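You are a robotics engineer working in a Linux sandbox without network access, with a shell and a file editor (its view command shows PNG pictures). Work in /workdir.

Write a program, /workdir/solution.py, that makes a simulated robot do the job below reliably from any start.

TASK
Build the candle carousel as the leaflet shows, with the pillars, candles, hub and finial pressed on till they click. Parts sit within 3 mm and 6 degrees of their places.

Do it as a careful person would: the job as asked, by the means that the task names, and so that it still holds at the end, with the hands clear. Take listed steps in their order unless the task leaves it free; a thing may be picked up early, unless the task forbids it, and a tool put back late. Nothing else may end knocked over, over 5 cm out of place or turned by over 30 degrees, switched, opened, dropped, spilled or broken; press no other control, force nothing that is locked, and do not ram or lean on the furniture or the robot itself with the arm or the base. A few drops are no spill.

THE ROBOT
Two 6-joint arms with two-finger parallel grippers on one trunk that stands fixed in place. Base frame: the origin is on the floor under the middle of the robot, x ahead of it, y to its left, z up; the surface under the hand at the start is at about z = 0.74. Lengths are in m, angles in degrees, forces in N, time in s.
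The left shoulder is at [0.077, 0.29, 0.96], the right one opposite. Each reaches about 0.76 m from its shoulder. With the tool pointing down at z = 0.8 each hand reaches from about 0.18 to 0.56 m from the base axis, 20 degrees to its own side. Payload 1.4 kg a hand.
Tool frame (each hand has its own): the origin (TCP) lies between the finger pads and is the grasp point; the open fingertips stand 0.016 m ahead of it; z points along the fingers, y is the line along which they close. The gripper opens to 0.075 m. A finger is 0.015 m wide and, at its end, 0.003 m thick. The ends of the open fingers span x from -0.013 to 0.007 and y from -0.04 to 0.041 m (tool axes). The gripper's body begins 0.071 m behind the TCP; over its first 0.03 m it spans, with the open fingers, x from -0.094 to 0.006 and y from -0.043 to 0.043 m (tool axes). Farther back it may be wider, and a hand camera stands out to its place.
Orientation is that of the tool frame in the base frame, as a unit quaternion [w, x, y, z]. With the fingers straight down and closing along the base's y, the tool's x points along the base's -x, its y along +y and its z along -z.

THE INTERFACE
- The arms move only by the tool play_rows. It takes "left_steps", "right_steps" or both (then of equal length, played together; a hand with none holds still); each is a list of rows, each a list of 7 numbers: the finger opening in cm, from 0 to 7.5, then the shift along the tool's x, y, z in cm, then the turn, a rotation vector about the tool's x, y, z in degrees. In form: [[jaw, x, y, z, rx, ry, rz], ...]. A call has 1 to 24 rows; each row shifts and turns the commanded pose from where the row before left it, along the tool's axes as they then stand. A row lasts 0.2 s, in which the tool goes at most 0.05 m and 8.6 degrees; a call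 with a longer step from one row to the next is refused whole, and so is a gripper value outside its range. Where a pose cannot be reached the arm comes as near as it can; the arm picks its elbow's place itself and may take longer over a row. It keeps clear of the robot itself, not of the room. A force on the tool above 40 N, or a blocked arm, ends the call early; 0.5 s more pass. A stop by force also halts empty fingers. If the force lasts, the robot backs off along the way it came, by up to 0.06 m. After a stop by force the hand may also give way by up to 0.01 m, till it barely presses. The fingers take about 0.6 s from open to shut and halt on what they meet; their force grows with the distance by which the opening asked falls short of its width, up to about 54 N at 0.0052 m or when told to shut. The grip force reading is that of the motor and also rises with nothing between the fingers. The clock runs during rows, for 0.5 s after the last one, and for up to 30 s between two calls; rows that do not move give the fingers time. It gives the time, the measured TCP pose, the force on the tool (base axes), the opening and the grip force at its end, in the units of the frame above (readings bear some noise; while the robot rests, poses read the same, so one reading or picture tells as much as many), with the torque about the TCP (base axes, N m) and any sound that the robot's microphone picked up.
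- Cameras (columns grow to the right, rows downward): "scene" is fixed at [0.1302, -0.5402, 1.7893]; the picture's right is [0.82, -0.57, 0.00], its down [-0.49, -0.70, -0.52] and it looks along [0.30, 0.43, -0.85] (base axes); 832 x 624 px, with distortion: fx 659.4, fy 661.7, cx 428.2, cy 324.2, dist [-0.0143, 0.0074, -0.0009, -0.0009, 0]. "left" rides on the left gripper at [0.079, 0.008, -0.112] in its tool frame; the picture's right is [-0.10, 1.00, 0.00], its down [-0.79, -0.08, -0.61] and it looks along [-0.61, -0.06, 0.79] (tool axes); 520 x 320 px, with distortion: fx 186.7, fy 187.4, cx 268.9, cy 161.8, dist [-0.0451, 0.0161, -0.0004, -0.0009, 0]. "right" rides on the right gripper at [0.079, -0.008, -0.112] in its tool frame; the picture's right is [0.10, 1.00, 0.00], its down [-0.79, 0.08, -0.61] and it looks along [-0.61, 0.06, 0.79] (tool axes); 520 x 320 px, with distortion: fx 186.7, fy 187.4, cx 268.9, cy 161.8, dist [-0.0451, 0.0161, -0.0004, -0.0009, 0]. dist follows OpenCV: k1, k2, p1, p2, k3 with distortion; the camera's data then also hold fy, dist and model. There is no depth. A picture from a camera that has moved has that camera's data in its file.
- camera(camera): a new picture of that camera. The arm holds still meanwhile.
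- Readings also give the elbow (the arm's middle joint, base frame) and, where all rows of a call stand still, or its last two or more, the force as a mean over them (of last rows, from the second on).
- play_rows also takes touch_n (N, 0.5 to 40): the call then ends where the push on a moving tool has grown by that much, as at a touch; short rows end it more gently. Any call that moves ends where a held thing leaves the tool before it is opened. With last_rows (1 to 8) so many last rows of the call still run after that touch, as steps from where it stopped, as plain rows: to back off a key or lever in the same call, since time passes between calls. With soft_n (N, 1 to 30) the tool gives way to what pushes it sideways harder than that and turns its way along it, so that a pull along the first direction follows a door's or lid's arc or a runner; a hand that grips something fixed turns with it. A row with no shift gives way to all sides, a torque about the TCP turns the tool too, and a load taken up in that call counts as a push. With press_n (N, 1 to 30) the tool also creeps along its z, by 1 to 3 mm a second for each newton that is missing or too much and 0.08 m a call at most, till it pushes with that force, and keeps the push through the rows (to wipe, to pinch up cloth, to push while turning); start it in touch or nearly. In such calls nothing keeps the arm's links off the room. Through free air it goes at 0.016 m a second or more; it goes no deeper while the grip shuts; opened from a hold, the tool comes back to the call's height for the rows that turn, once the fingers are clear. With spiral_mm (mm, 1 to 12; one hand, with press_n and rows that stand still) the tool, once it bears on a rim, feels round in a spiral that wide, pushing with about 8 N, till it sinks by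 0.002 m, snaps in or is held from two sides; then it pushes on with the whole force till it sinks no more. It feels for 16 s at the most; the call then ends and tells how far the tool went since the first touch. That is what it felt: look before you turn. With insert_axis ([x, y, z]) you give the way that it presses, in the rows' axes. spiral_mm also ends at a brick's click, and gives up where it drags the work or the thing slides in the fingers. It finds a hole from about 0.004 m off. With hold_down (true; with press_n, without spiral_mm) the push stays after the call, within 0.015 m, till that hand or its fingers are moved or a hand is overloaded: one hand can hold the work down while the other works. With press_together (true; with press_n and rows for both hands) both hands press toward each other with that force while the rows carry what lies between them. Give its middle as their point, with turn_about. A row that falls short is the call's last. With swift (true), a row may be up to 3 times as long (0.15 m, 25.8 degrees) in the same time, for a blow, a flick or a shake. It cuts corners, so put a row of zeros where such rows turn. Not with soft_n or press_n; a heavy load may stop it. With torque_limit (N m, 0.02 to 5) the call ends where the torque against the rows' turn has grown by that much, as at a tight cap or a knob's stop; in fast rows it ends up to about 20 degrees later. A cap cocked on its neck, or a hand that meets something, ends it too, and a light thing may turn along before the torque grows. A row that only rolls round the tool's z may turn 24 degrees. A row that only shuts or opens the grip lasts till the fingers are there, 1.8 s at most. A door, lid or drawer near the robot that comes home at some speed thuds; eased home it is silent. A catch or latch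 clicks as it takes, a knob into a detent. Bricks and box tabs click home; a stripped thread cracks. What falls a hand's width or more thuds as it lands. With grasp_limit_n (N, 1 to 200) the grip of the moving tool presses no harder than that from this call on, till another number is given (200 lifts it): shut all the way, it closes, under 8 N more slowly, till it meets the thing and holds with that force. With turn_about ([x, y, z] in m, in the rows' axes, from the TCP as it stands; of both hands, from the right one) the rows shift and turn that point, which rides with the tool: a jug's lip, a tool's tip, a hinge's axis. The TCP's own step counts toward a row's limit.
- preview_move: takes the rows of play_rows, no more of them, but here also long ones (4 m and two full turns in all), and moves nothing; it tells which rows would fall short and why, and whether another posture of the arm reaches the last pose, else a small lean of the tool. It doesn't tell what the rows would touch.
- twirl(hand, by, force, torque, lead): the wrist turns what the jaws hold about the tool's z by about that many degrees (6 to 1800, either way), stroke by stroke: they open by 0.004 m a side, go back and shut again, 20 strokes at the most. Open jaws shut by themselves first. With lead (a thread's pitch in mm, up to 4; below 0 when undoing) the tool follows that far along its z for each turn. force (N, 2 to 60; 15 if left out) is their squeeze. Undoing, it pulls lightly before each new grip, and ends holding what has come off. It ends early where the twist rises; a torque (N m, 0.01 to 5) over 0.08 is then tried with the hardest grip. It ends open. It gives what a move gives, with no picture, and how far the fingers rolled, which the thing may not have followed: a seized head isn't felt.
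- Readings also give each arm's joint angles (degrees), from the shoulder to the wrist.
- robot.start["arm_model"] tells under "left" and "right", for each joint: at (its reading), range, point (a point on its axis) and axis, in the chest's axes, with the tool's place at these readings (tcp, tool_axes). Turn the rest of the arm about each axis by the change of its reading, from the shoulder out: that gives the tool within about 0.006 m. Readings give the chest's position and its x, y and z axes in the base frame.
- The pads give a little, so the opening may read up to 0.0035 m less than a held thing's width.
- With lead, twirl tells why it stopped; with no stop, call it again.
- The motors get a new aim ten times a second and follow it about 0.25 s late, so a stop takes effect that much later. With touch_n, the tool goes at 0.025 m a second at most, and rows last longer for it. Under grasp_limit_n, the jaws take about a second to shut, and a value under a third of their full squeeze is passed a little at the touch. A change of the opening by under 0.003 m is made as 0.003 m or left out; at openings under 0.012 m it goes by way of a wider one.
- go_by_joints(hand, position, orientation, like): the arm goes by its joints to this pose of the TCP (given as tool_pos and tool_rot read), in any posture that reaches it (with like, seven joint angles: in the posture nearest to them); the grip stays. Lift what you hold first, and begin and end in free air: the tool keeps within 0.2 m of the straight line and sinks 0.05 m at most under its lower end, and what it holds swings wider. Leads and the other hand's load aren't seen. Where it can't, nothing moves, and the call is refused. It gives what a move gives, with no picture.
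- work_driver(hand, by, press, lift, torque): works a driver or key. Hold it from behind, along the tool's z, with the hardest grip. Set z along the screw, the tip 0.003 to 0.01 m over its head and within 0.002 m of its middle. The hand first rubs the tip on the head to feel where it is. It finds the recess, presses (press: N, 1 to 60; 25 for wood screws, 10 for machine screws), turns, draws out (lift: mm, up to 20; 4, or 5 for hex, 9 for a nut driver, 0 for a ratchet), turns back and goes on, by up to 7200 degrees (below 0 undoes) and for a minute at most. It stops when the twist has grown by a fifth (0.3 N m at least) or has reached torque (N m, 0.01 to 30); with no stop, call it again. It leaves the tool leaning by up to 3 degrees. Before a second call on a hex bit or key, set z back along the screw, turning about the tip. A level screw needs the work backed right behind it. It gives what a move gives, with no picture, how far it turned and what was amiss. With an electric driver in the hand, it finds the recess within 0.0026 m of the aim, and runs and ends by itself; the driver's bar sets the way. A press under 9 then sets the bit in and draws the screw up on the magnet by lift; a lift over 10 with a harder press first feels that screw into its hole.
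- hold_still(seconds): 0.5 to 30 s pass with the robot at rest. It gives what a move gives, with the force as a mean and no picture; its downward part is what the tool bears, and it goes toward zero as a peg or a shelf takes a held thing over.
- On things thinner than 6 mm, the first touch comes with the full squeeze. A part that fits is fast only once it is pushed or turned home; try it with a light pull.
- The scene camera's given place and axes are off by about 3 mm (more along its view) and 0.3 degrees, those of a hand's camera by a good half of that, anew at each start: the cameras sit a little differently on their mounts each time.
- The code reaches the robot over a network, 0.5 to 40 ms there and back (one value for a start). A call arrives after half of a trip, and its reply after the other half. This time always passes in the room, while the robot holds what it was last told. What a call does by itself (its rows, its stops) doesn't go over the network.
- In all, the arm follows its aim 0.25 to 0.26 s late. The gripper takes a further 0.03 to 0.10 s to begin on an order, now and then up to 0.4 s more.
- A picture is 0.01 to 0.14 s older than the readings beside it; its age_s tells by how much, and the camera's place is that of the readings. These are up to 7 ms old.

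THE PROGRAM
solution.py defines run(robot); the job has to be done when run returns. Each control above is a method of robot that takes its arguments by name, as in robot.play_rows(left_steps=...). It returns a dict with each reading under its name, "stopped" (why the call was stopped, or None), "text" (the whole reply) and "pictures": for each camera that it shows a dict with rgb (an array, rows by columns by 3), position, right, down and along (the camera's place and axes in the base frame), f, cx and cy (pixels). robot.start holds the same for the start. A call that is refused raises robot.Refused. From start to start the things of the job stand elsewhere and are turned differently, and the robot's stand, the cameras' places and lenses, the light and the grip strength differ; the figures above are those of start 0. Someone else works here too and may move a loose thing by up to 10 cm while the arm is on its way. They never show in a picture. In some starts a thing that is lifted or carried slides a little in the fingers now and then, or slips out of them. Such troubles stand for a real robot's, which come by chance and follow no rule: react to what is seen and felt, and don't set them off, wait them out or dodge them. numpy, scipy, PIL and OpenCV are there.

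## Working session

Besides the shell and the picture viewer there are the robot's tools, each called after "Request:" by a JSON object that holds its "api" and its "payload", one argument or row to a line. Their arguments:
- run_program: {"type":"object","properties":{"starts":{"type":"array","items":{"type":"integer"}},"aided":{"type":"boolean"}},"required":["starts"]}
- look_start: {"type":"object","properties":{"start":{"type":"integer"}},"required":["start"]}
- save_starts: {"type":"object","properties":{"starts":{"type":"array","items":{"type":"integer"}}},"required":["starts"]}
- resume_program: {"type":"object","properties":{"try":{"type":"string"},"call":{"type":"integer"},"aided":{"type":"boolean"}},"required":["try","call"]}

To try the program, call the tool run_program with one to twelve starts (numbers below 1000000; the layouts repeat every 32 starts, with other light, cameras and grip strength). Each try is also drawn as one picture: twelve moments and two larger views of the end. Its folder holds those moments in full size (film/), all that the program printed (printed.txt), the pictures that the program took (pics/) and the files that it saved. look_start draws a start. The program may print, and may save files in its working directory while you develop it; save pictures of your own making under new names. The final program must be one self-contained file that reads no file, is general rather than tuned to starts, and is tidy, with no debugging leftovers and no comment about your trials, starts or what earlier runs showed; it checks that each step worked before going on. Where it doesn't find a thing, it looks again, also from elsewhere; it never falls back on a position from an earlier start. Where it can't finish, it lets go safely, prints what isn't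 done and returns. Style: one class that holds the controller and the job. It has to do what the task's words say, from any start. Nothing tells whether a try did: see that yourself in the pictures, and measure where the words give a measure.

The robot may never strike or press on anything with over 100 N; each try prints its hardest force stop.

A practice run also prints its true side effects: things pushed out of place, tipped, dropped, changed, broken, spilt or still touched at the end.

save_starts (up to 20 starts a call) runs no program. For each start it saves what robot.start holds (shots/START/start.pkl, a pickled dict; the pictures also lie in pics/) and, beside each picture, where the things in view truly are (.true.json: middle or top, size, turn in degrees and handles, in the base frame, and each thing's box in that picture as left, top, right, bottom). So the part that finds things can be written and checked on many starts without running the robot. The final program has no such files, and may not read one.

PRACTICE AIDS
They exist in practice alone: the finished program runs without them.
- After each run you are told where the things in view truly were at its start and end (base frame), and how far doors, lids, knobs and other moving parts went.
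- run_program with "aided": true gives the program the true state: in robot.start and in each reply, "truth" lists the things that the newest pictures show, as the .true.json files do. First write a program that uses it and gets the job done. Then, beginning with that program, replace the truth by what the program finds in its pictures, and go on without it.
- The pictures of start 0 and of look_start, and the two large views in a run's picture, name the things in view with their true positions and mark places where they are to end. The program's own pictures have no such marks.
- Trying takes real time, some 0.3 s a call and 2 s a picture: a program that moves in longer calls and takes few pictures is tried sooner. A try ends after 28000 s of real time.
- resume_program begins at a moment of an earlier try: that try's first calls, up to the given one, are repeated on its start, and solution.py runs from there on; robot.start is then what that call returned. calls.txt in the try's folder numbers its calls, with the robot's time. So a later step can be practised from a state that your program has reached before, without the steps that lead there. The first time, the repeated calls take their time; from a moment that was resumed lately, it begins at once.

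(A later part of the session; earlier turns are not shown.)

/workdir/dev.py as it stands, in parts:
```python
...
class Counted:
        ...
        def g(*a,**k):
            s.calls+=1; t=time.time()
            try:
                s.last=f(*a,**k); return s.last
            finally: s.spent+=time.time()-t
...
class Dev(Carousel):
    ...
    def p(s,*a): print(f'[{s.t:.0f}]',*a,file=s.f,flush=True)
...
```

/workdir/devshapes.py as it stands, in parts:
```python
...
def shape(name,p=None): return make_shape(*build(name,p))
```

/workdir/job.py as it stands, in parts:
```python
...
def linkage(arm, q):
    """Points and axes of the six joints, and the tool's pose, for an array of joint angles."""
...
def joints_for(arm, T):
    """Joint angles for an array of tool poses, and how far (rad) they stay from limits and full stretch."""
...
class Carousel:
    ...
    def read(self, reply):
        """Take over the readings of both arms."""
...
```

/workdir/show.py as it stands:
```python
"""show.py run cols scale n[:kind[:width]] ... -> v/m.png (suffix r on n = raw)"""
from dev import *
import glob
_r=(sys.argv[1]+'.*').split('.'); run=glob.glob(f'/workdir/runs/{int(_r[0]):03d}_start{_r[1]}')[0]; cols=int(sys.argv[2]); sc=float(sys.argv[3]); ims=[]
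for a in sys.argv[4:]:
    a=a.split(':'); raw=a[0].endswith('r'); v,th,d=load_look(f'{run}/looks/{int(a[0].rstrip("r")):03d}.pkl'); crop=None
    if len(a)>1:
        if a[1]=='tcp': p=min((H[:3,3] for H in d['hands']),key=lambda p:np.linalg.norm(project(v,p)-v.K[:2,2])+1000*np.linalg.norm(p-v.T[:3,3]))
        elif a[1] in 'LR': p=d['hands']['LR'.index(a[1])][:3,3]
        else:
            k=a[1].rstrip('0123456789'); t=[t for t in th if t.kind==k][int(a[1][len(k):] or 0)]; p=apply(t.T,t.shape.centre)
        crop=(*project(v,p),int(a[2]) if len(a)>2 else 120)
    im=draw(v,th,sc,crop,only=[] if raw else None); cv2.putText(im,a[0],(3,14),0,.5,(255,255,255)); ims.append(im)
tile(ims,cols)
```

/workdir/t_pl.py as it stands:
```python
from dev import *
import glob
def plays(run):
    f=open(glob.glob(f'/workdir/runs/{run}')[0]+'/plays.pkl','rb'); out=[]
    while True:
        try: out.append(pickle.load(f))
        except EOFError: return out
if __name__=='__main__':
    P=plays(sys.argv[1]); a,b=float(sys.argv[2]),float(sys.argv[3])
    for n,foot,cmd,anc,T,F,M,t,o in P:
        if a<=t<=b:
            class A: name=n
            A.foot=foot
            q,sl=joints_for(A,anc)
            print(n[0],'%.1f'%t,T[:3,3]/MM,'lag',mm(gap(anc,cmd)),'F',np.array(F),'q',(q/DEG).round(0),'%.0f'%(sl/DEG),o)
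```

View /workdir/v/m.png

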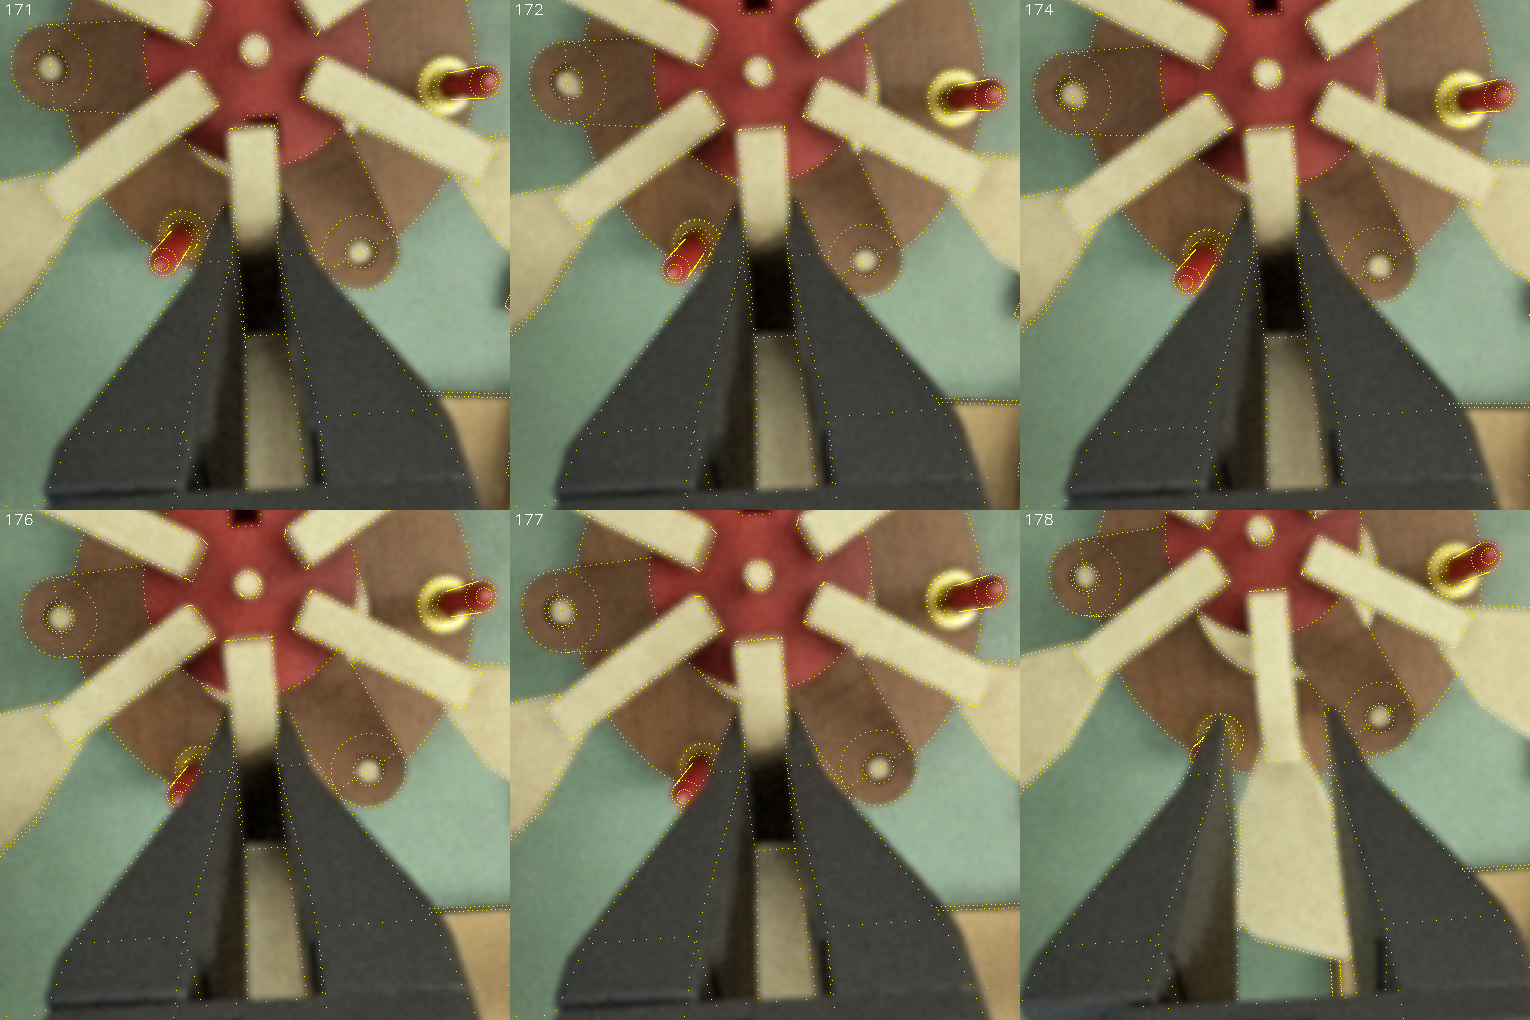

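```bash
cd /workdir; export OMP_NUM_THREADS=1; python3 show.py 41.2 2 4.5 170r:L:170 170:L:170; cp v/m.png v/a.png; python3 show.py 41.2 2 1.47 169 177; python3 - <<'E'
import cv2,numpy as np
a,b=cv2.imread('v/a.png'),cv2.imread('v/m.png'); w=min(a.shape[1],b.shape[1])
cv2.imwrite('v/m.png',np.vstack([a[:,:w],b[:,:w]]))
E
```

```text
(no output)
```

View /workdir/v/m.png

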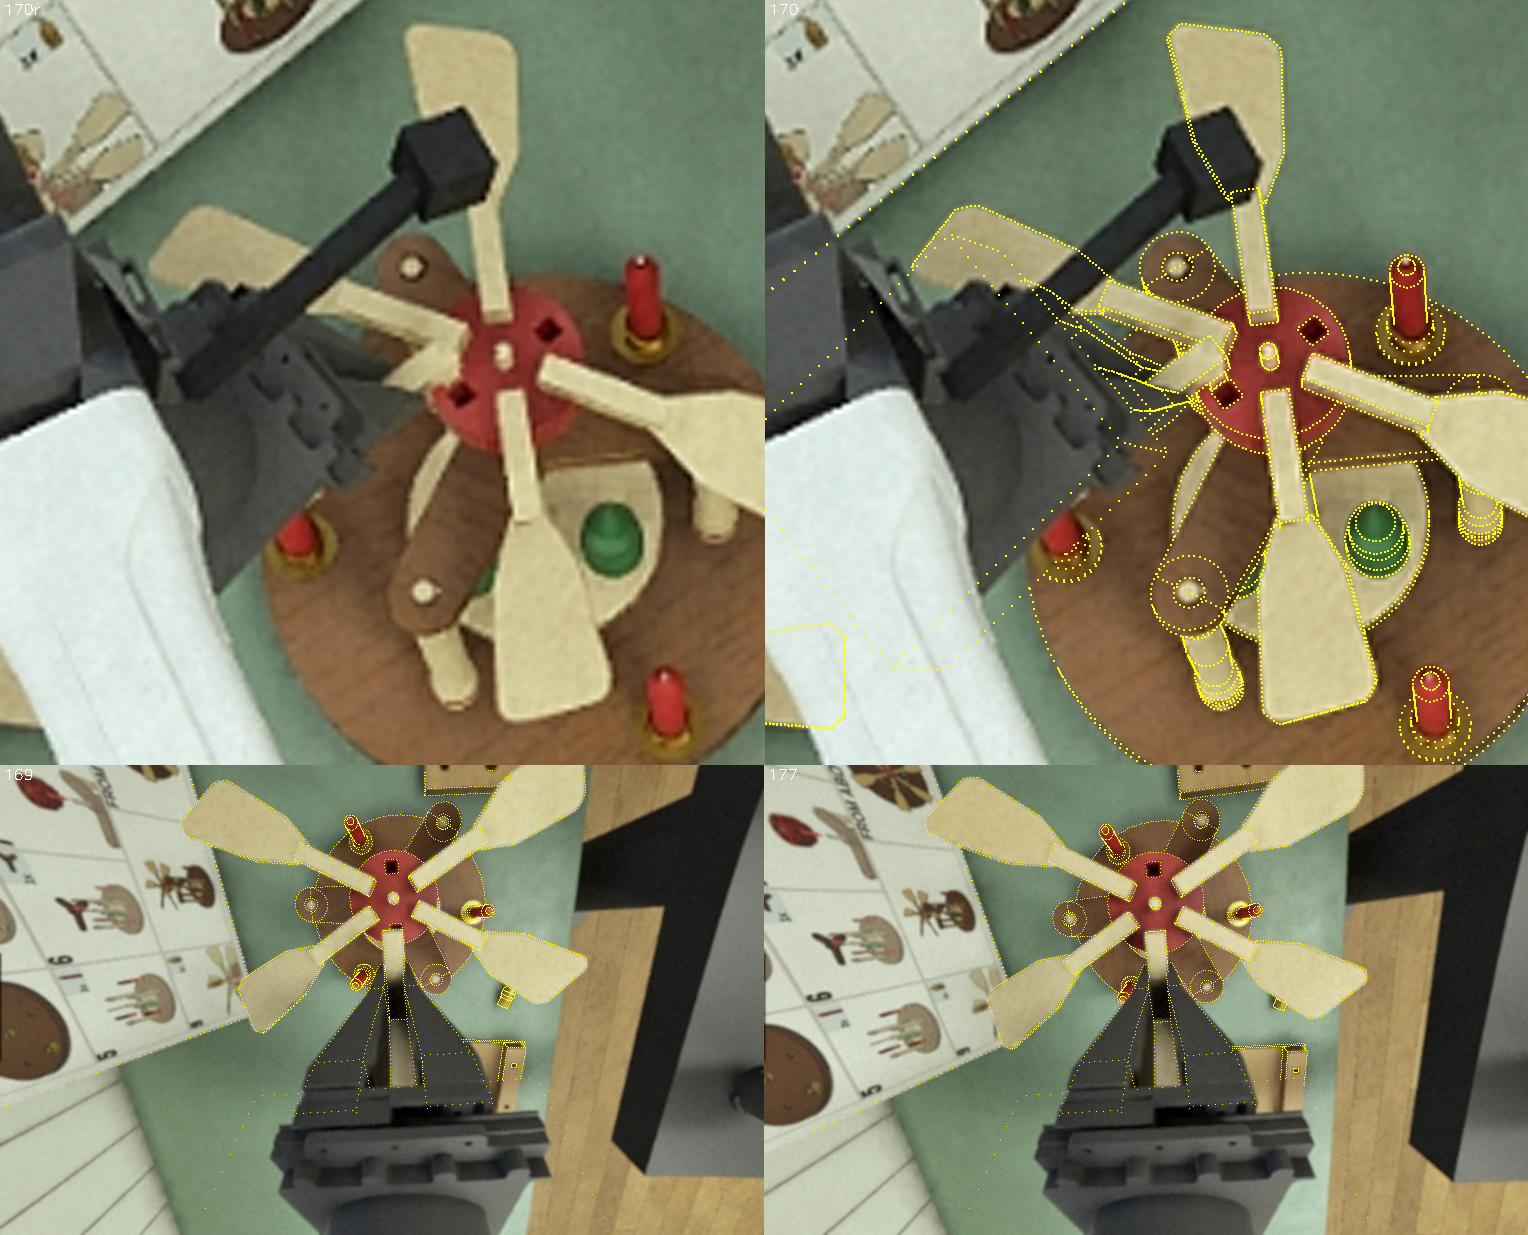

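```bash
cd /workdir; sed -n '632,800p' runs/041_start4/log.txt | grep -v -E '^$|CHECKP|STEP|DOUBT [^v]|LOOK' | sed 's/  */ /g; s/\[ /[/g' | cut -c1-170 | head -64; echo; sed -n '428,446p;466,478p;585,604p' runs/041_start6/log.txt | grep -v -E '^$|CHECKP|STEP' | sed 's/  */ /g; s/\[ /[/g' | cut -c1-260
```

```text
[1143] home [0.9 -0.8 0.5] [0.2 0.3 -0.2]
[1145] push 2.5 [-0.2 0.6 -0.7] -1
[1147] RELEASED vane 0.71/65 [0.3 0. 0.1] tilt 1.6
[1147] DOUBT vane 0.00/17 -0.02 0.09 [586.2 124.7 742.8]
[1147] DRAG vane left [586.2 124.6 742.8] [565.5 201.9 742.8] [0.2 -0.7 -0.6]
[1156] DOUBT vane 0.15/152 0.31 0.98 [586.3 124.8 742.7]
[1156] confirm vane 0.15/152 True [0.1 0.2 -0.2] [-0.1 0.1 -0.1]
[1164] DOUBT vane 0.06/123 -0.38 0.82 [564.3 202.7 740. ]
[1164] SIGHT vane 1.22 was 0.06 [573.2 154.8 751.6] False [8.9 -48. 11.6]
[1164] POKE vane -60 cost 0.4
[1179] spin turntable 6 [-350 -335 -325 -340 -328 -317 -294 -237 -125 0 -130 -269 -327 -365 -373]
[1179] POKE vane -60 cost 0.3
[1192] spin turntable 6 [-471 -480 -460 -479 -490 -464 -443 -387 -255 0 -224 -356 -416 -449 -478]
[1192] MOVE vane left cost 3.7 from [573.2 154.7 751.6] to hub [528.2 4.3 960.3] grip [21. 0. 5.4] [0.6 0.2 -0.7] askew
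[1197] confirm vane 0.95/91 True [-0. -0.1 0. ] [0. 0. 0.]
[1199] near 0.82/89
[1204] shut 8.9 9.8 [0.6 -2. 3.1]
[1206] load 0.82/52
[1213] load 0.48/52
[1213] SLID? 0.56 0.55 [-0.6 -0.1 1.3] [-0.5 -0.4 0.4]
[1219] RELEASED vane 0.67/99 [-2. -6.2 -4. ] tilt 1.7
[1219] DOUBT vane 0.36/24 -0.00 0.57 [433.2 525.6 752.2]
[1219] MOVE vane left cost 3.6 from [433.2 525.6 752.2] to hub [528.1 4.3 960.2] grip [21. 0. 5.4] [0.6 0.2 -0.7] askew
[1223] DOUBT vane 0.16/72 -0.10 0.92 [433.2 525.4 752.2]
[1223] SIGHT vane 0.96 was 0.16 [450.6 530.1 751.5] False [17.4 4.7 -0.8]
[1223] confirm vane 0.16/72 True [17.4 4.6 -0.7] [0.1 0. 8.4]
[1223] TROUBLE the vane lies otherwise than expected
[1223] MOVE vane left cost 4.0 from [450.6 530.2 751.4] to hub [528.2 4.3 960.2] grip [21. 0. 5.4] [0.6 0. -0.8] 
[1226] DOUBT vane 0.08/77 -0.07 0.99 [450.6 530.2 751.4]
[1226] SIGHT vane 0.94 was 0.08 [465.6 536.1 751.5] False [14.9 5.9 0.1]
[1226] confirm vane 0.08/77 True [15. 6.1 0.1] [0.2 -0.6 6.9]
[1226] TROUBLE the vane lies otherwise than expected
[1226] MOVE vane left cost 3.5 from [465.7 536.5 751.4] to hub [528.2 4.3 960.2] grip [21. 0. 5.4] [0.6 0.2 -0.7] askew
[1230] DOUBT vane 0.11/66 -0.16 0.91 [465.6 536.5 751.5]
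[1230] SIGHT vane 0.86 was 0.11 [481.3 544.7 751.6] False [15.7 8.2 0.2]
[1230] confirm vane 0.11/66 True [15.6 8.2 0.2] [-0.7 0.8 7.9]
[1230] TROUBLE the vane lies otherwise than expected
[1230] MOVE vane left cost 5.7 from [481.2 545.1 751.5] to hub [528.2 4.3 960.2] grip [21. 0. 5.4] [0.6 0. -0.8] 
[1233] DOUBT vane 0.06/80 -0.16 0.99 [481.2 545.1 751.5]
[1233] confirm vane 0.06/80 False [0. 0. -0.] [0. -0. 0.]
[1233] TROUBLE the vane lies otherwise than expected
[1233] SIGHT vane 0.97 new [490.8 555.6 771.1] False 
[1233] POKE vane -60 cost -0.8
[1254] spin turntable 3 [-332 -321 -319 -322 -312 -301 -257 -168 0 -126 -226 -289 -306 -326 -321]
[1254] DOUBT vane 0.01/77 -0.77 1.00 [492.6 556.9 770.4]
[1254] SIGHT vane 1.09 was 0.01 [534.8 642.6 752.7] False [42.1 85.7 -17.7]
[1254] POKE vane -60 cost -0.6
[1276] spin turntable 6 [-474 -487 -484 -476 -459 -452 -440 -363 -223 0 -124 -307 -402 -439 -457]
[1276] DOUBT vane 0.05/82 -0.43 1.00 [535. 642.3 753.3]
[1276] SIGHT vane 1.15 was 0.05 [526.5 701. 770.2] False [-8.4 58.6 16.9]
[1276] POKE vane -60 cost -0.9
[1300] spin turntable 3 [-327 -332 -312 -312 -295 -254 -204 -93 0 -163 -222 -250 -259 -263 -277]
[1300] POKE vane -45 cost -0.6
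[1323] spin turntable 9 [-365 -346 -337 -323 -323 -316 -301 -286 -261 -192 0 -38 -200 -260 -289]
[1323] POKE vane 15 cost -0.9
[1340] spin turntable -6 [-429 -411 -384 -324 -227 0 -239 -320 -372 -410 -431 -446 -452 -477 -481]
[1340] MOVE vane left cost 2.1 from [526.5 701.2 769.8] to hub [496.9 22.2 960.3] grip [21. 0. 5.4] [-0.5 -0.2 -0.8] askew
[1348] DOUBT vane 0.36/192 0.75 0.82 [526.5 701.2 769.8]
[1348] confirm vane 0.36/192 True [0. 0. 0.] [-0. -0.1 -0. ]
[1350] near 0.32/182
[1352] shut 0.0 9.8 [0.6 0. 1.1]
[1355] TROUBLE the jaws missed the vane
[1355] MOVE vane left cost 1.1 from [526.5 701.4 769.6] to hub [497. 21.9 960.3] grip [21. 0. 5.4] [-0.5 0. -0.9] 
[1357] DOUBT vane 0.33/182 0.78 0.90 [526.5 701.6 769.4]

[687] push 2.5 [-0.3 -0.4 -3.1] -1
[689] LOOK 132 left moved [-0.2 -0.3 0.7 0.1 -0.1 -0.1] 0.31s 
[689] RELEASED vane 0.72/30 [0.1 -0. 0.6] tilt 0.6
[689] LOOK 133 scene moved [0. -0. 0. 0. 0. -0.] 0.51s yoke 0.43/81
[689] MOVE vane left cost 2.0 from [439.7 462.9 764.5] to hub [429.3 120.3 960.7] grip [21. 0. 5.4] [0.6 0. -0.8] 
[695] LOOK 134 left moved [0.4 -0.2 0.1 -0. -0.1 -0. ] 0.42s 
[695] confirm vane 0.83/45 True [0. 0.1 0.1] [-0. 0. 0.]
[697] LOOK 135 left moved [-0.8 1.5 0.4 0. 0.1 0.3] 0.34s vane 0.50/44
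[697] near 0.50/44
[700] HELD UP stopped in row 2 (left hand): the force on the tool passed its limit at 40 N (the readings are from after the stop); the commanded pose is now the measured one stops so far: 1, the hardest at 40 N | stopped in row 2 (left hand): the force on the 
[700] TROUBLE the left arm was held up
[700] LOOK 136 scene moved [0. -0. 0. 0. 0. 0.] 0.69s vane 0.50/53
[700] DOUBT vane 0.50/53 0.04 1.00 [451.6 557. 751.3]
[735] LOOK 143 left moved [-0.2 0.2 -0.7 0. 0.2 0. ] 0.32s 
[735] RELEASED vane 0.69/38 [0.1 0.1 0.7] tilt 0.4
[735] LOOK 144 scene moved [0.1 -0. 0. 0. 0. 0. ] 0.41s yoke 0.27/43 vane 0.31/16 tree 0.55/40
[735] MOVE vane left cost 1.9 from [321.6 353.7 769.9] to hub [409.3 95.2 960.7] grip [21. 0. 5.4] [0.5 0. -0.9] 
[741] LOOK 145 left moved [-0.6 -0.4 0.1 -0.2 0.1 -0.2] 0.39s vane 0.38/53
[741] DOUBT vane 0.38/53 0.51 0.90 [321.6 353.7 769.9]
[741] SIGHT vane 1.01 was 0.38 [326.1 354.2 755.4] False [4.5 0.5 -14.5]
[741] confirm vane 0.38/53 True [1.5 0.1 -11.7] [0.2 -5.9 0.6]
[741] TROUBLE the vane lies otherwise than expected
[907] shut 17.7 18.6 [0.3 -0.2 -0.7]
[909] LOOK 184 right moved [-0.1 -0.1 -0.4 -0.1 0.2 -0. ] 0.21s fini 0.74/47
[909] load 0.74/47
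[914] LOOK 185 right moved [-0.2 0.6 1.2 0.3 0.1 -0.1] 0.31s fini 0.66/46
[914] load 0.66/46
[914] LOOK 186 scene moved [0. -0. 0. 0. 0. 0.] 0.65s hub 0.43/23
[916] LOOK 187 right moved [0.1 0.4 0.2 -0.2 -0.1 -0. ] 0.34s vane 0.31/20 fini 0.66/45 vane 0.50/127
[916] load 0.66/45
[926] down 13 0.5,-0.6,3.3/0 1.1,0.2,3.3/0 0.1,0.7,2.8/0 0.1,-0.2,0.5/0 -0.0,0.6,-2.0/0 -0.1,-0.0,-3.9/0 0.7,-0.2,-5.1/0 -0.9,0.8,-7.9/0 0.4,0.6,-8.6/0 0.5,0.3,-8.7/0
[926] home [0.4 0.4 2.8] [0.4 -0.2 0. ]
[929] push 12 [-0.2 -0. -0.1] -1
[934] push 16 [0.3 0.5 -0.4] -1
[939] push 20 [-1. -0.3 -0.9] -1
[943] play r 23 {'pressing': True} at [405.6 108.8 981.5] w 17.7 heard: snap, pop, pop, pop | stops so far: 2, the hardest at 40 N | stopped in row 14 (right hand): the arm was blocked; the commanded pose is now the measured one
[943] push 24 [-0. 1.2 -3.9] -3
[944] play r 1 at [404.7 107.6 979.2] w 31.5 heard: snap, snap, snap
[945] LOOK 188 right moved [-0. 0.1 0.1 -0.2 0. -0.1] 0.47s vane 0.26/31 vane 0.10/93 leaf 0.50/42 vane 0.04/134 vane 0.20/93 fing 0.40/78
[945] RELEASED finial 0.79/17 [0. -0. -0.8] tilt 0.5
[945] DOUBT leaflet 0.50/42 0.00 0.01 [697.9 156.2 743.9]
```

```bash
cd /workdir; cat src/d2_detect.py
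```

```text
from d_fit import *
# ---------------------------------------------------------------- searching pictures by colour

# A material, then means and spreads of log(red / green), log(green / blue) and log(green).
TINTS = [(TABLE, -0.18, 0.20, 4.95, 0.035, 0.04, 0.25), (TABLE, -0.16, 0.28, 4.5, 0.05, 0.07, 0.3),
         (PALE, 0.05, 0.29, 5.29, 0.035, 0.04, 0.2), (PALE, 0.11, 0.42, 4.9, 0.05, 0.09, 0.3),
         (TAN, 0.16, 0.42, 5.03, 0.035, 0.05, 0.2), (TAN, 0.21, 0.54, 4.45, 0.04, 0.07, 0.35),
         (BROWN, 0.27, 0.36, 4.58, 0.05, 0.06, 0.25), (BROWN, 0.33, 0.48, 4.05, 0.06, 0.08, 0.35),
         (RED, 0.55, 0.12, 4.6, 0.2, 0.08, 0.35), (RED, 1.0, 0.22, 3.8, 0.22, 0.08, 0.35),
         (BRASS, 0.3, 1.1, 4.35, 0.14, 0.28, 0.45), (GREEN, -0.44, 0.5, 4.15, 0.1, 0.12, 0.4),
         (DARK, 0, 0.12, 3.9, 0.05, 0.09, 0.6), (PAPER, 0.02, 0.14, 5.2, 0.035, 0.055, 0.25)]
ALL_ROUND = np.arange(24) * 15 * DEG
SYMMETRY = {"vane": ALL_ROUND[:1], "yoke": THIRDS, "base": THIRDS, "turntable": THIRDS, "hub": SIXTHS,
            "tray": ALL_ROUND[::12], "block": ALL_ROUND[::6], "rack": ALL_ROUND[::12], "leaflet": ALL_ROUND[:1]}


def share_table():
    """For each colour, in steps of four, how much it tells for each material."""
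    red, green, blue = np.log(np.mgrid[2:256:4, 2:256:4, 2:256:4].astype(np.float32) + 8)
    features = np.stack([red - green, green - blue, green], -1)
    table = np.zeros((64, 64, 64, len(COLOURS)), np.float32)
    for material, *numbers in TINTS:
        table[..., material] += np.exp(-0.5 * (((features - numbers[:3]) / numbers[3:]) ** 2).sum(-1)) / np.prod(numbers[3:])
    return ((table / (table.sum(-1, keepdims=True) + 1)) ** 0.5).reshape(-1, len(COLOURS))


def resting(kind, roll, pitch):
    R = about(Y, pitch * DEG) @ about(X, roll * DEG)
    return pose(Z * (TABLE_Z - (SHAPES[kind].edge_points @ R[2]).min()), R)


SHARES = share_table()
# Roll and pitch in which things rest: as they are laid out, and as they may also land after a fall.
RESTS = dict.fromkeys(SHAPES, [(0, 0)]) | {
    "turntable": [(0, 25), (0, 0)], "tree": [(0, 0), (0, 97.5), (0, 60)], "pillar": [(0, 90)], "candle": [(0, 90)],
    "finial": [(0, 85)], "vane": [(-30, 8), (0, 0), (-25, -6), (-25, 18)]}
FALLS = {"turntable": [(0, 106)], "candle": [(0, 0)], "finial": [(0, 0)], "hub": [(0, 56), (0, 90), (0, 155)],
         "vane": [(164, 0), (-76, -5), (134, 0)], "yoke": [(160, 0), (180, 20)]}
SOCKETS = {kind: [("rack", pose(np.array([x, y, z]) * MM)) for x in rows for y in RACK_COLUMNS]
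           for kind, rows, z in (("pillar", (-55, 55), 10), ("tree", (-55, 55), 10.7), ("candle", (0,), 6))}
SOCKETS["turntable"] = [("block", pose(Z * 4.5 * MM))]
SOCKETS["vane"] = [("tray", pose(np.array([*at, 24.3]) * MM) @ spin(a)) for at in TRAY_HOLES for a in ALL_ROUND[::6]]


def sunflower(count):
    """Points spread evenly over a disc of radius 1."""
    steps = np.arange(count) + 0.5
    return np.sqrt(steps / count)[:, None] * np.c_[np.cos(2.4 * steps), np.sin(2.4 * steps)]


DIRECTIONS = np.c_[unit(sunflower(90)) * np.sqrt(1 - np.linspace(-0.99, 0.99, 90) ** 2)[:, None], np.linspace(-0.99, 0.99, 90)]


@functools.cache
def surface(kind):
    """Patches of a thing's outside: middles, materials, and the areas they show toward each of DIRECTIONS."""
    shape, hits = SHAPES[kind], []
    solids = [(shape, pose())] + [(SHAPES["candle"], at) for name, at in SOCKETS["candle"] if name == kind]
    for k, toward in enumerate(DIRECTIONS):
        eye = shape.centre + 5 * toward
        rays = unit(shape.radius * sunflower(1200) @ swing(Z, toward)[:, :2].T - 5 * toward)
        depth, owner, material, _ = cast(solids, eye, rays)
        hits.append(np.c_[eye + np.minimum(depth, 9)[:, None] * rays, material, np.full(len(rays), k)][owner >= 0])
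    hits, area = np.vstack(hits), math.pi * shape.radius ** 2 / 1200
    cells = np.c_[hits[:, :3] / math.sqrt(len(hits) * area / len(DIRECTIONS) / 40), hits[:, 3]].round()
    _, first, cell = np.unique(cells @ [1, 1e2, 1e4, 1e6], return_index=True, return_inverse=True)
    areas = np.zeros((len(DIRECTIONS), len(first)), np.float32)
    np.add.at(areas, (hits[:, 4].astype(int), cell), area)
    middles = np.stack([np.bincount(cell, column) for column in hits.T[:3]], 1) / np.bincount(cell)[:, None]
    return np.float32(middles), hits[first, 3].astype(int), areas


def colour_codes(view):
    """Each pixel's row in SHARES."""
    if "codes" not in view.cache:
        view.cache["codes"] = (np.clip(view.image, 0, 255).astype(np.int32) >> 2) @ [4096, 64, 1]
    return view.cache["codes"]


@dataclass
class Canvas:
    """What the known things should look like in a picture, at half its resolution; DARK where it cannot be told."""
    view: View
    rays: np.ndarray
    depth: np.ndarray
    material: np.ndarray


def make_canvas(view, things, table):
    pixels = np.mgrid[0.5:view.image.shape[1]:2, 0.5:view.image.shape[0]:2].T
    eye, rays = view.T[:3, 3], pixel_rays(view, pixels).reshape(*pixels.shape[:2], 3)
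    depth = (TABLE_Z - eye[2]) / np.minimum(rays[..., 2], -1e-3)
    spots = eye[:2] + depth[..., None] * rays[..., :2]
    canvas = Canvas(view, rays, depth, np.where(((spots > table[0]) & (spots < table[1])).all(-1), TABLE, DARK))
    paint(canvas, things)
    return canvas


def paint(canvas, things):
    depth, _, material, _ = cast([(thing.shape, thing.T) for thing in things], canvas.view.T[:3, 3],
                                 canvas.rays.reshape(-1, 3))
    nearer = depth < canvas.depth.ravel()
    canvas.depth.ravel()[nearer] = depth[nearer]
    canvas.material.ravel()[nearer] = np.where(material > GREEN, DARK, material)[nearer]


def gains_at(canvas, u, v, material):
    """How much better these pixels fit a material than they fit what is known, and which of them can tell."""
    codes, known = colour_codes(canvas.view)[v, u], canvas.material[v >> 1, u >> 1]
    telling = known != DARK
    return (SHARES[codes, material] - SHARES[codes, known]) * telling, telling


def colour_fit(canvas, kind, poses):
    """For each pose of a thing, in pixels: what it would gain, its area in sight, and its whole area."""
    points, materials, areas = surface(kind)
    view, local = canvas.view, (inv(canvas.view.T) @ poses).astype(np.float32)
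    x, y, z = spots = np.moveaxis(local[:, :3, :3] @ points.T + local[:, :3, 3:], 1, 0)
    toward = -unit((spots.mean(2).T[:, None] @ local[:, :3, :3])[:, 0])
    blend, depth = np.exp(40 * (toward @ np.float32(DIRECTIONS.T) - 1)), np.sqrt(x * x + y * y + z * z)
    area = blend / blend.sum(1, keepdims=True) @ areas * depth * float(view.K[0, 0]) ** 2 / np.maximum(z, 0.03) ** 3
    pixels = to_pixels(view, np.moveaxis(spots, 0, -1))
    inside = in_picture(view, pixels, 0)
    u, v = ((pixels[..., k] * inside + 0.5).astype(int) for k in (0, 1))
    gains, telling = gains_at(canvas, u, v, materials)
    seen = area * (inside & telling & (depth < canvas.depth[v >> 1, u >> 1] + 25 * MM))
    return (seen * gains).sum(1), seen.sum(1), area.sum(1)


def alike(kind, A, B):
    """Whether two poses of a thing are about the same, but for its symmetry."""
    probes = SHAPES[kind].edge_points[::len(SHAPES[kind].edge_points) // 8].T
    apart = (A @ spin(SYMMETRY.get(kind, ALL_ROUND)) - B)[:, :3] @ np.vstack([probes, np.ones(probes.shape[1])])
    return np.linalg.norm(apart, axis=1).max(1).min() < 6 * MM + 0.1 * SHAPES[kind].radius


def main_material(kind):
    _, materials, areas = surface(kind)
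    return np.bincount(materials, areas.sum(0)).argmax()


def blobs(canvas, kind):
    """Patches of pixels, largest first, that have a thing's colour and are not accounted for."""
    rows, columns = np.ogrid[:canvas.view.image.shape[0], :canvas.view.image.shape[1]]
    gains = cv2.blur(gains_at(canvas, columns, rows, main_material(kind))[0], (3, 3))
    core = cv2.erode(gains, np.ones((2, 2))) > 0.5
    labels = cv2.connectedComponents(cv2.dilate(np.uint8(core), np.ones((3, 3))))[1] * core
    sizes = np.bincount(labels.ravel())[1:]
    for label in np.argsort(-sizes)[:10]:
        v, u = np.nonzero(labels == label + 1)
        area = sizes[label] * (np.median(canvas.depth[v >> 1, u >> 1]) / canvas.view.K[0, 0]) ** 2
        if area > 0.12 * surface(kind)[2].sum(1).mean():
            yield np.c_[u, v]


def guesses(canvas, kind, rests, blob, rng):
    """Poses in which a thing that lies about would account for a patch of pixels."""
    (points, materials, _), eye, count = surface(kind), canvas.view.T[:3, 3], 700
    seeds, points = rng.choice(blob, count), points[materials == main_material(kind)]
    rays = pixel_rays(canvas.view, seeds)
    under = np.minimum(eye[2] + canvas.depth[seeds[:, 1] >> 1, seeds[:, 0] >> 1] * rays[:, 2] - TABLE_Z, 24 * MM)
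    ways = rng.integers(len(rests), size=count)
    yaws = rng.uniform(-1, 1, count) * (0.3 if kind == "leaflet" else math.pi)
    poses = spin(yaws) @ np.array([resting(kind, *angles) for angles in rests])[ways]
    poses[:, 2, 3] += under * (kind in PERCHING)
    marks = np.einsum("nij,nj->ni", poses[:, :3, :3], rng.choice(points, count)) + poses[:, :3, 3]
    poses[:, :3, 3] += eye + rays * (marks[:, 2:] - eye[2]) / rays[:, 2:] - marks
    order = np.argsort(-colour_fit(canvas, kind, poses)[0])
    niches = np.unique((10 * ways + yaws // (math.pi / 4))[order], return_index=True)[1]
    poses = poses[order[np.union1d(np.sort(niches)[:20], range(6))]]
    size, centre = points.std(0).max() * 2, pose(points.mean(0))
    for scale in (0.3, 0.2, 0.14, 0.09, 0.06, 0.04, 0.025):
        steps = rng.normal(size=(len(poses), 12, 6)) * [size, size, 0, 0, 0, 1.5] * scale * (np.arange(12) > 0)[:, None]
        trials = nudged((poses @ centre)[:, None], steps) @ inv(centre)
        gains = colour_fit(canvas, kind, trials.reshape(-1, 4, 4))[0].reshape(len(poses), -1)
        poses = trials[np.arange(len(poses)), gains.argmax(1)][np.argsort(-gains.max(1))[:max(10, len(poses) - 3)]]
    return list(poses)


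FLAT = ("leaflet", "base", "tray", "rack", "block", "yoke", "hub")
PERCHING = ("vane", "tree", "pillar", "candle", "finial", "hub")
TURNS = {"base": np.arange(8, 120, 8), "tray": [90], "rack": [90], "turntable": np.arange(15, 120, 15), "hub": [20, 40]}


def nearest_turn(T, near, turns):
    """Pose T spun as close to `near` as it gets: by one of some even turns, or by any angle if there are none."""
    turn = yaw_of(inv(T) @ near)
    return T @ spin(turn if turns is None else turn - wrap(turn, 2 * math.pi / len(turns)))
```

```bash
cd /workdir; export OMP_NUM_THREADS=1; python3 t_pl.py 041_start6 695 701 | sed 's/  */ /g; s/\[ /[/g'; python3 t_pl.py 041_start6 925 945 | sed 's/  */ /g; s/\[ /[/g'; cat > t_press.py <<'E'
from t_pl import *
import re
for d in sorted(glob.glob(f'runs/{sys.argv[1]}')):
    P=[p for p in plays(d[5:]) if p[-1]]; L=open(d+'/log.txt').read().split('\n'); kind=None; prev=''
    for l in L:
        w=l.split()
        if len(w)>2 and w[1] in('MOVE','REPRESS'): kind=w[2]+('*' if w[1][0]=='R' else '')
        if len(w)>2 and w[1]=='push' and float(w[2])>6:
            t=float(w[0][1:-1]); n,foot,cmd,anc,T,F,M,_,o=min(P,key=lambda p:abs(p[7]-t))
            class A: name=n
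            A.foot=foot; q=joints_for(A,anc)[0]; pts,ax,_=linkage(A,q); f=float(w[2])
            tq=f*np.cross(anc[:3,3]-pts,ax)[:,2]; c=linkage(A,q+tq*GIVE)[2]; g=gap(anc,c)
            print(d[-2:],kind,n[0],f,'lag %.0f mm %.0f deg'%(np.linalg.norm(g[:3])/MM,np.linalg.norm(g[3:])/DEG),tq.round(1)[1:],' '.join(re.findall('snap|pop|blocked',prev)))
        prev=l
E
python3 t_press.py '041*' | sed 's/  */ /g; s/\[ /[/g'
```

```text
l 695.4 [428.3 463.6 807.6] lag [0.7 -0.6 -2. -0.3 -0.1 -0.3] F [-0.1 -1. 1.9] q [-28. 23. 125. -2. 74. -26.] 50 False
l 697.4 [446.3 462.7 781.1] lag [7.3 0.2 -5.9 0.7 -0.5 -0.2] F [-5.5 -1.2 10.8] q [-27. 30. 122. -6. 74. -25.] 48 False
l 698.7 [446.6 464.1 781.1] lag [14.3 -1.2 -10.4 1.2 -1.4 -0.8] F [-13.1 -2. 15.3] q [-27. 30. 121. -5. 75. -24.] 48 False
l 699.6 [447.6 463.8 780.6] lag [20.5 -2.4 -14.6 1.6 -2.8 -1.4] F [-15.4 -2.5 20.3] q [-27. 31. 120. -3. 75. -24.] 47 False
l 700.5 [448.6 464. 780.2] lag [25.5 -3.7 -18.6 1.7 -3.9 -1.8] F [-16.5 -1.9 27.6] q [-26. 31. 120. -3. 76. -24.] 47 False
r 925.5 [405.6 107.4 985.3] lag [0.2 -1.1 -3.9 -0.4 0.2 -0. ] F [-0.3 0.3 0.9] q [52. 16. 120. -35. 97. 4.] 46 False
r 929.4 [405.5 107.6 985.3] lag [-0.9 -1.4 -5.9 -1.2 0.5 -0. ] F [1.4 0.1 0.1] q [52. 16. 120. -35. 97. 4.] 46 True
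r 934.1 [406. 108.1 985. ] lag [-1.4 -1.9 -5.6 -0.9 0.2 -0.1] F [-1.6 0. -2.6] q [52. 16. 119. -34. 96. 4.] 46 True
r 939.3 [404.7 107.3 984.6] lag [-0.1 -1.2 -5.1 -1.4 0.9 -0.3] F [3.7 4.5 1.1] q [52. 16. 121. -36. 96. 4.] 46 True
r 942.6 [405.6 108.8 981.5] lag [0. 0. 0. 0. 0. 0.] F [-3.8 -5.5 2.2] q [52. 17. 121. -38. 97. 4.] 47 True
r 943.5 [404.7 107.6 979.2] lag [0.9 1.1 2.3 1.2 -0.5 -0.3] F [-1.4 -2.4 -0.1] q [52. 17. 121. -36. 96. 4.] 47 False
r 944.9 [378.5 77.2 978.9] lag [-1.8 2.5 8. 2.6 -1.8 -0.3] F [2.1 1.3 -3.5] q [52. 8. 128. -32. 96. 4.] 38 False
t1 pillar l 13.0 lag 89 mm 16 deg [6.3 4.2 1.2 0.6 0. ] snap
t1 pillar r 13.0 lag 99 mm 18 deg [6.3 4.3 1.5 0. -0. ] snap
t1 pillar l 13.0 lag 87 mm 17 deg [4.7 4.1 1.6 0.2 -0. ] 
t1 pillar l 17.0 lag 112 mm 22 deg [6.1 5.3 2.1 0.3 -0. ] snap
t1 candle l 16.0 lag 114 mm 19 deg [8.2 5.2 1.5 0. -0. ] snap
t1 candle l 16.0 lag 112 mm 21 deg [6.8 4.9 1.9 0.5 0. ] snap
t1 candle l 16.0 lag 87 mm 17 deg [5.6 4.4 1.4 -0.1 -0. ] snap
t1 pillar* l 15.0 lag 61 mm 12 deg [5.4 4.3 0.7 -0.7 0.2] 
t1 pillar* l 20.0 lag 80 mm 17 deg [7.2 5.8 0.9 -0.9 0.2] 
t1 pillar* l 15.0 lag 75 mm 15 deg [6.5 4.6 0.9 0.7 -0.2] 
t1 pillar* l 20.0 lag 99 mm 19 deg [8.6 6.2 1.2 1. -0.2] 
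t1 pillar* l 15.0 lag 102 mm 19 deg [7.2 5.2 1.5 -0.5 0.3] snap
t1 hub r 20.0 lag 184 mm 34 deg [10.9 8.1 3.2 0.1 -0. ] snap pop pop
t1 hub r 24.0 lag 217 mm 41 deg [13.1 9.8 3.8 0.1 -0. ] 
t1 hub r 28.0 lag 250 mm 49 deg [15.3 11.5 4.5 0.1 -0. ] pop blocked
t1 hub r 28.0 lag 252 mm 49 deg [15.3 11.5 4.6 0.1 -0. ] blocked
t2 pillar l 13.0 lag 101 mm 18 deg [6.7 4.4 1.4 0.8 0. ] 
t2 pillar l 17.0 lag 131 mm 23 deg [8.8 5.7 1.8 1. 0. ] snap
t2 pillar l 13.0 lag 103 mm 20 deg [5.2 4.2 2. -0.1 -0. ] snap
t2 pillar l 13.0 lag 123 mm 23 deg [5.9 4.5 2.4 -0.1 -0. ] 
t2 pillar l 17.0 lag 159 mm 30 deg [7.7 5.8 3.1 -0.2 -0. ] snap
t2 candle l 16.0 lag 95 mm 16 deg [7.6 4.7 1.1 0.4 0. ] snap
t2 candle r 16.0 lag 128 mm 21 deg [8.6 5.4 1.7 0.3 0. ] snap
t2 candle l 16.0 lag 110 mm 21 deg [5.8 4.7 2.1 -0.2 -0. ] snap
t2 hub l 20.0 lag 141 mm 28 deg [9. 7.5 2.5 0. -0. ] snap
t4 pillar r 13.0 lag 111 mm 19 deg [7.5 4.6 1.4 0.7 0. ] snap
t4 pillar r 13.0 lag 121 mm 21 deg [7. 4.7 1.9 -0.2 0. ] 
t4 pillar r 17.0 lag 155 mm 27 deg [9.1 6.2 2.5 -0.3 0. ] snap
t4 pillar r 13.0 lag 108 mm 20 deg [5.9 4.4 1.9 0.1 0. ] 
t4 pillar r 17.0 lag 139 mm 26 deg [7.7 5.7 2.5 0.1 0. ] snap
t4 candle l 16.0 lag 140 mm 25 deg [8.3 5.5 2.2 0.5 0. ] snap
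t4 candle r 16.0 lag 123 mm 21 deg [8.2 5.2 1.7 0.4 0. ] snap
t4 candle r 16.0 lag 95 mm 17 deg [7.2 4.7 1.2 0. 0. ] snap
t4 hub l 20.0 lag 152 mm 30 deg [10.2 7.6 2.6 0. 0. ] snap snap snap
t4 pillar* l 15.0 lag 90 mm 17 deg [6.8 5. 1.3 0.6 -0.2] 
t4 pillar* l 20.0 lag 118 mm 23 deg [9. 6.6 1.7 0.9 -0.3] snap
t4 pillar* l 15.0 lag 149 mm 26 deg [8.4 5.9 2.4 0.9 -0.5] snap
t4 finial r 12.0 lag 134 mm 25 deg [6.1 5.1 2.6 -0.1 0. ] 
t4 finial r 16.0 lag 176 mm 33 deg [8.1 6.8 3.5 -0.2 0. ] snap
t6 pillar l 13.0 lag 76 mm 14 deg [5.7 3.8 1. 0.6 0. ] snap
t6 pillar r 13.0 lag 78 mm 14 deg [5.8 4. 1. 0.1 -0. ] 
t6 pillar r 17.0 lag 101 mm 18 deg [7.6 5.2 1.4 0.2 -0. ] snap
t6 pillar l 13.0 lag 74 mm 15 deg [4.1 3.8 1.4 0.3 0. ] 
t6 pillar l 17.0 lag 96 mm 19 deg [5.4 4.9 1.8 0.4 0. ] snap
t6 candle l 16.0 lag 86 mm 15 deg [7.4 4.5 0.9 -0.5 0. ] snap
t6 candle l 16.0 lag 78 mm 14 deg [6.2 4.2 1. 0.4 0. ] snap
t6 candle r 16.0 lag 102 mm 18 deg [7.3 4.8 1.4 0.1 -0. ] snap
t6 hub r 20.0 lag 147 mm 28 deg [10.3 7.4 2.4 0.1 -0. ] snap
t6 finial r 12.0 lag 141 mm 26 deg [6.2 5.3 2.7 -0. -0. ] 
t6 finial r 16.0 lag 186 mm 34 deg [8.2 7. 3.6 -0.1 -0. ] 
t6 finial r 20.0 lag 230 mm 43 deg [10.2 8.8 4.5 -0.1 -0. ] 
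t6 finial r 24.0 lag 273 mm 52 deg [12.3 10.5 5.5 -0.1 -0.1] snap pop pop pop blocked
```

```bash
cd /workdir; export OMP_NUM_THREADS=1; python3 show.py 41.6 2 1.6 134 135; sed -n '446,456p' runs/041_start6/log.txt | grep -v -E '^$|CHECKP|STEP' | sed 's/  */ /g; s/\[ /[/g' | cut -c1-200
```

```text
[700] DOUBT vane 0.50/53 0.04 1.00 [451.6 557. 751.3]
[700] DOUBT vane 0.59/85 0.69 1.00 [325.6 349.3 759.9]
[700] SIGHT vane 1.17 was 0.59 [320.7 353.3 769. ] False [-4.9 4. 9.1]
[700] MOVE vane left cost 1.7 from [440.1 463. 764.4] to hub [429.5 120.1 960.7] grip [21. 0. 5.4] [0.6 0. -0.8] 
[706] LOOK 137 left moved [-0.2 -0.6 -0.8 -0. 0.1 0. ] 0.68s vane 0.14/125
[706] DOUBT vane 0.14/125 0.18 0.29 [321.2 353.6 770.2]
[706] confirm vane 0.74/42 True [0.1 0. 0.3] [0. -0. -0.]
[708] LOOK 138 left moved [0.1 0.6 0.4 -0. -0.1 0.1] 0.32s vane 0.45/34 vane 0.21/90
[708] near 0.45/34
[712] shut 9.2 9.8 [0.4 0.3 -0.7]
[717] LOOK 139 left moved [0.3 -1. -0.2 0. 0.2 -0.2] 0.28s vane 0.75/40 vane 0.27/83
```

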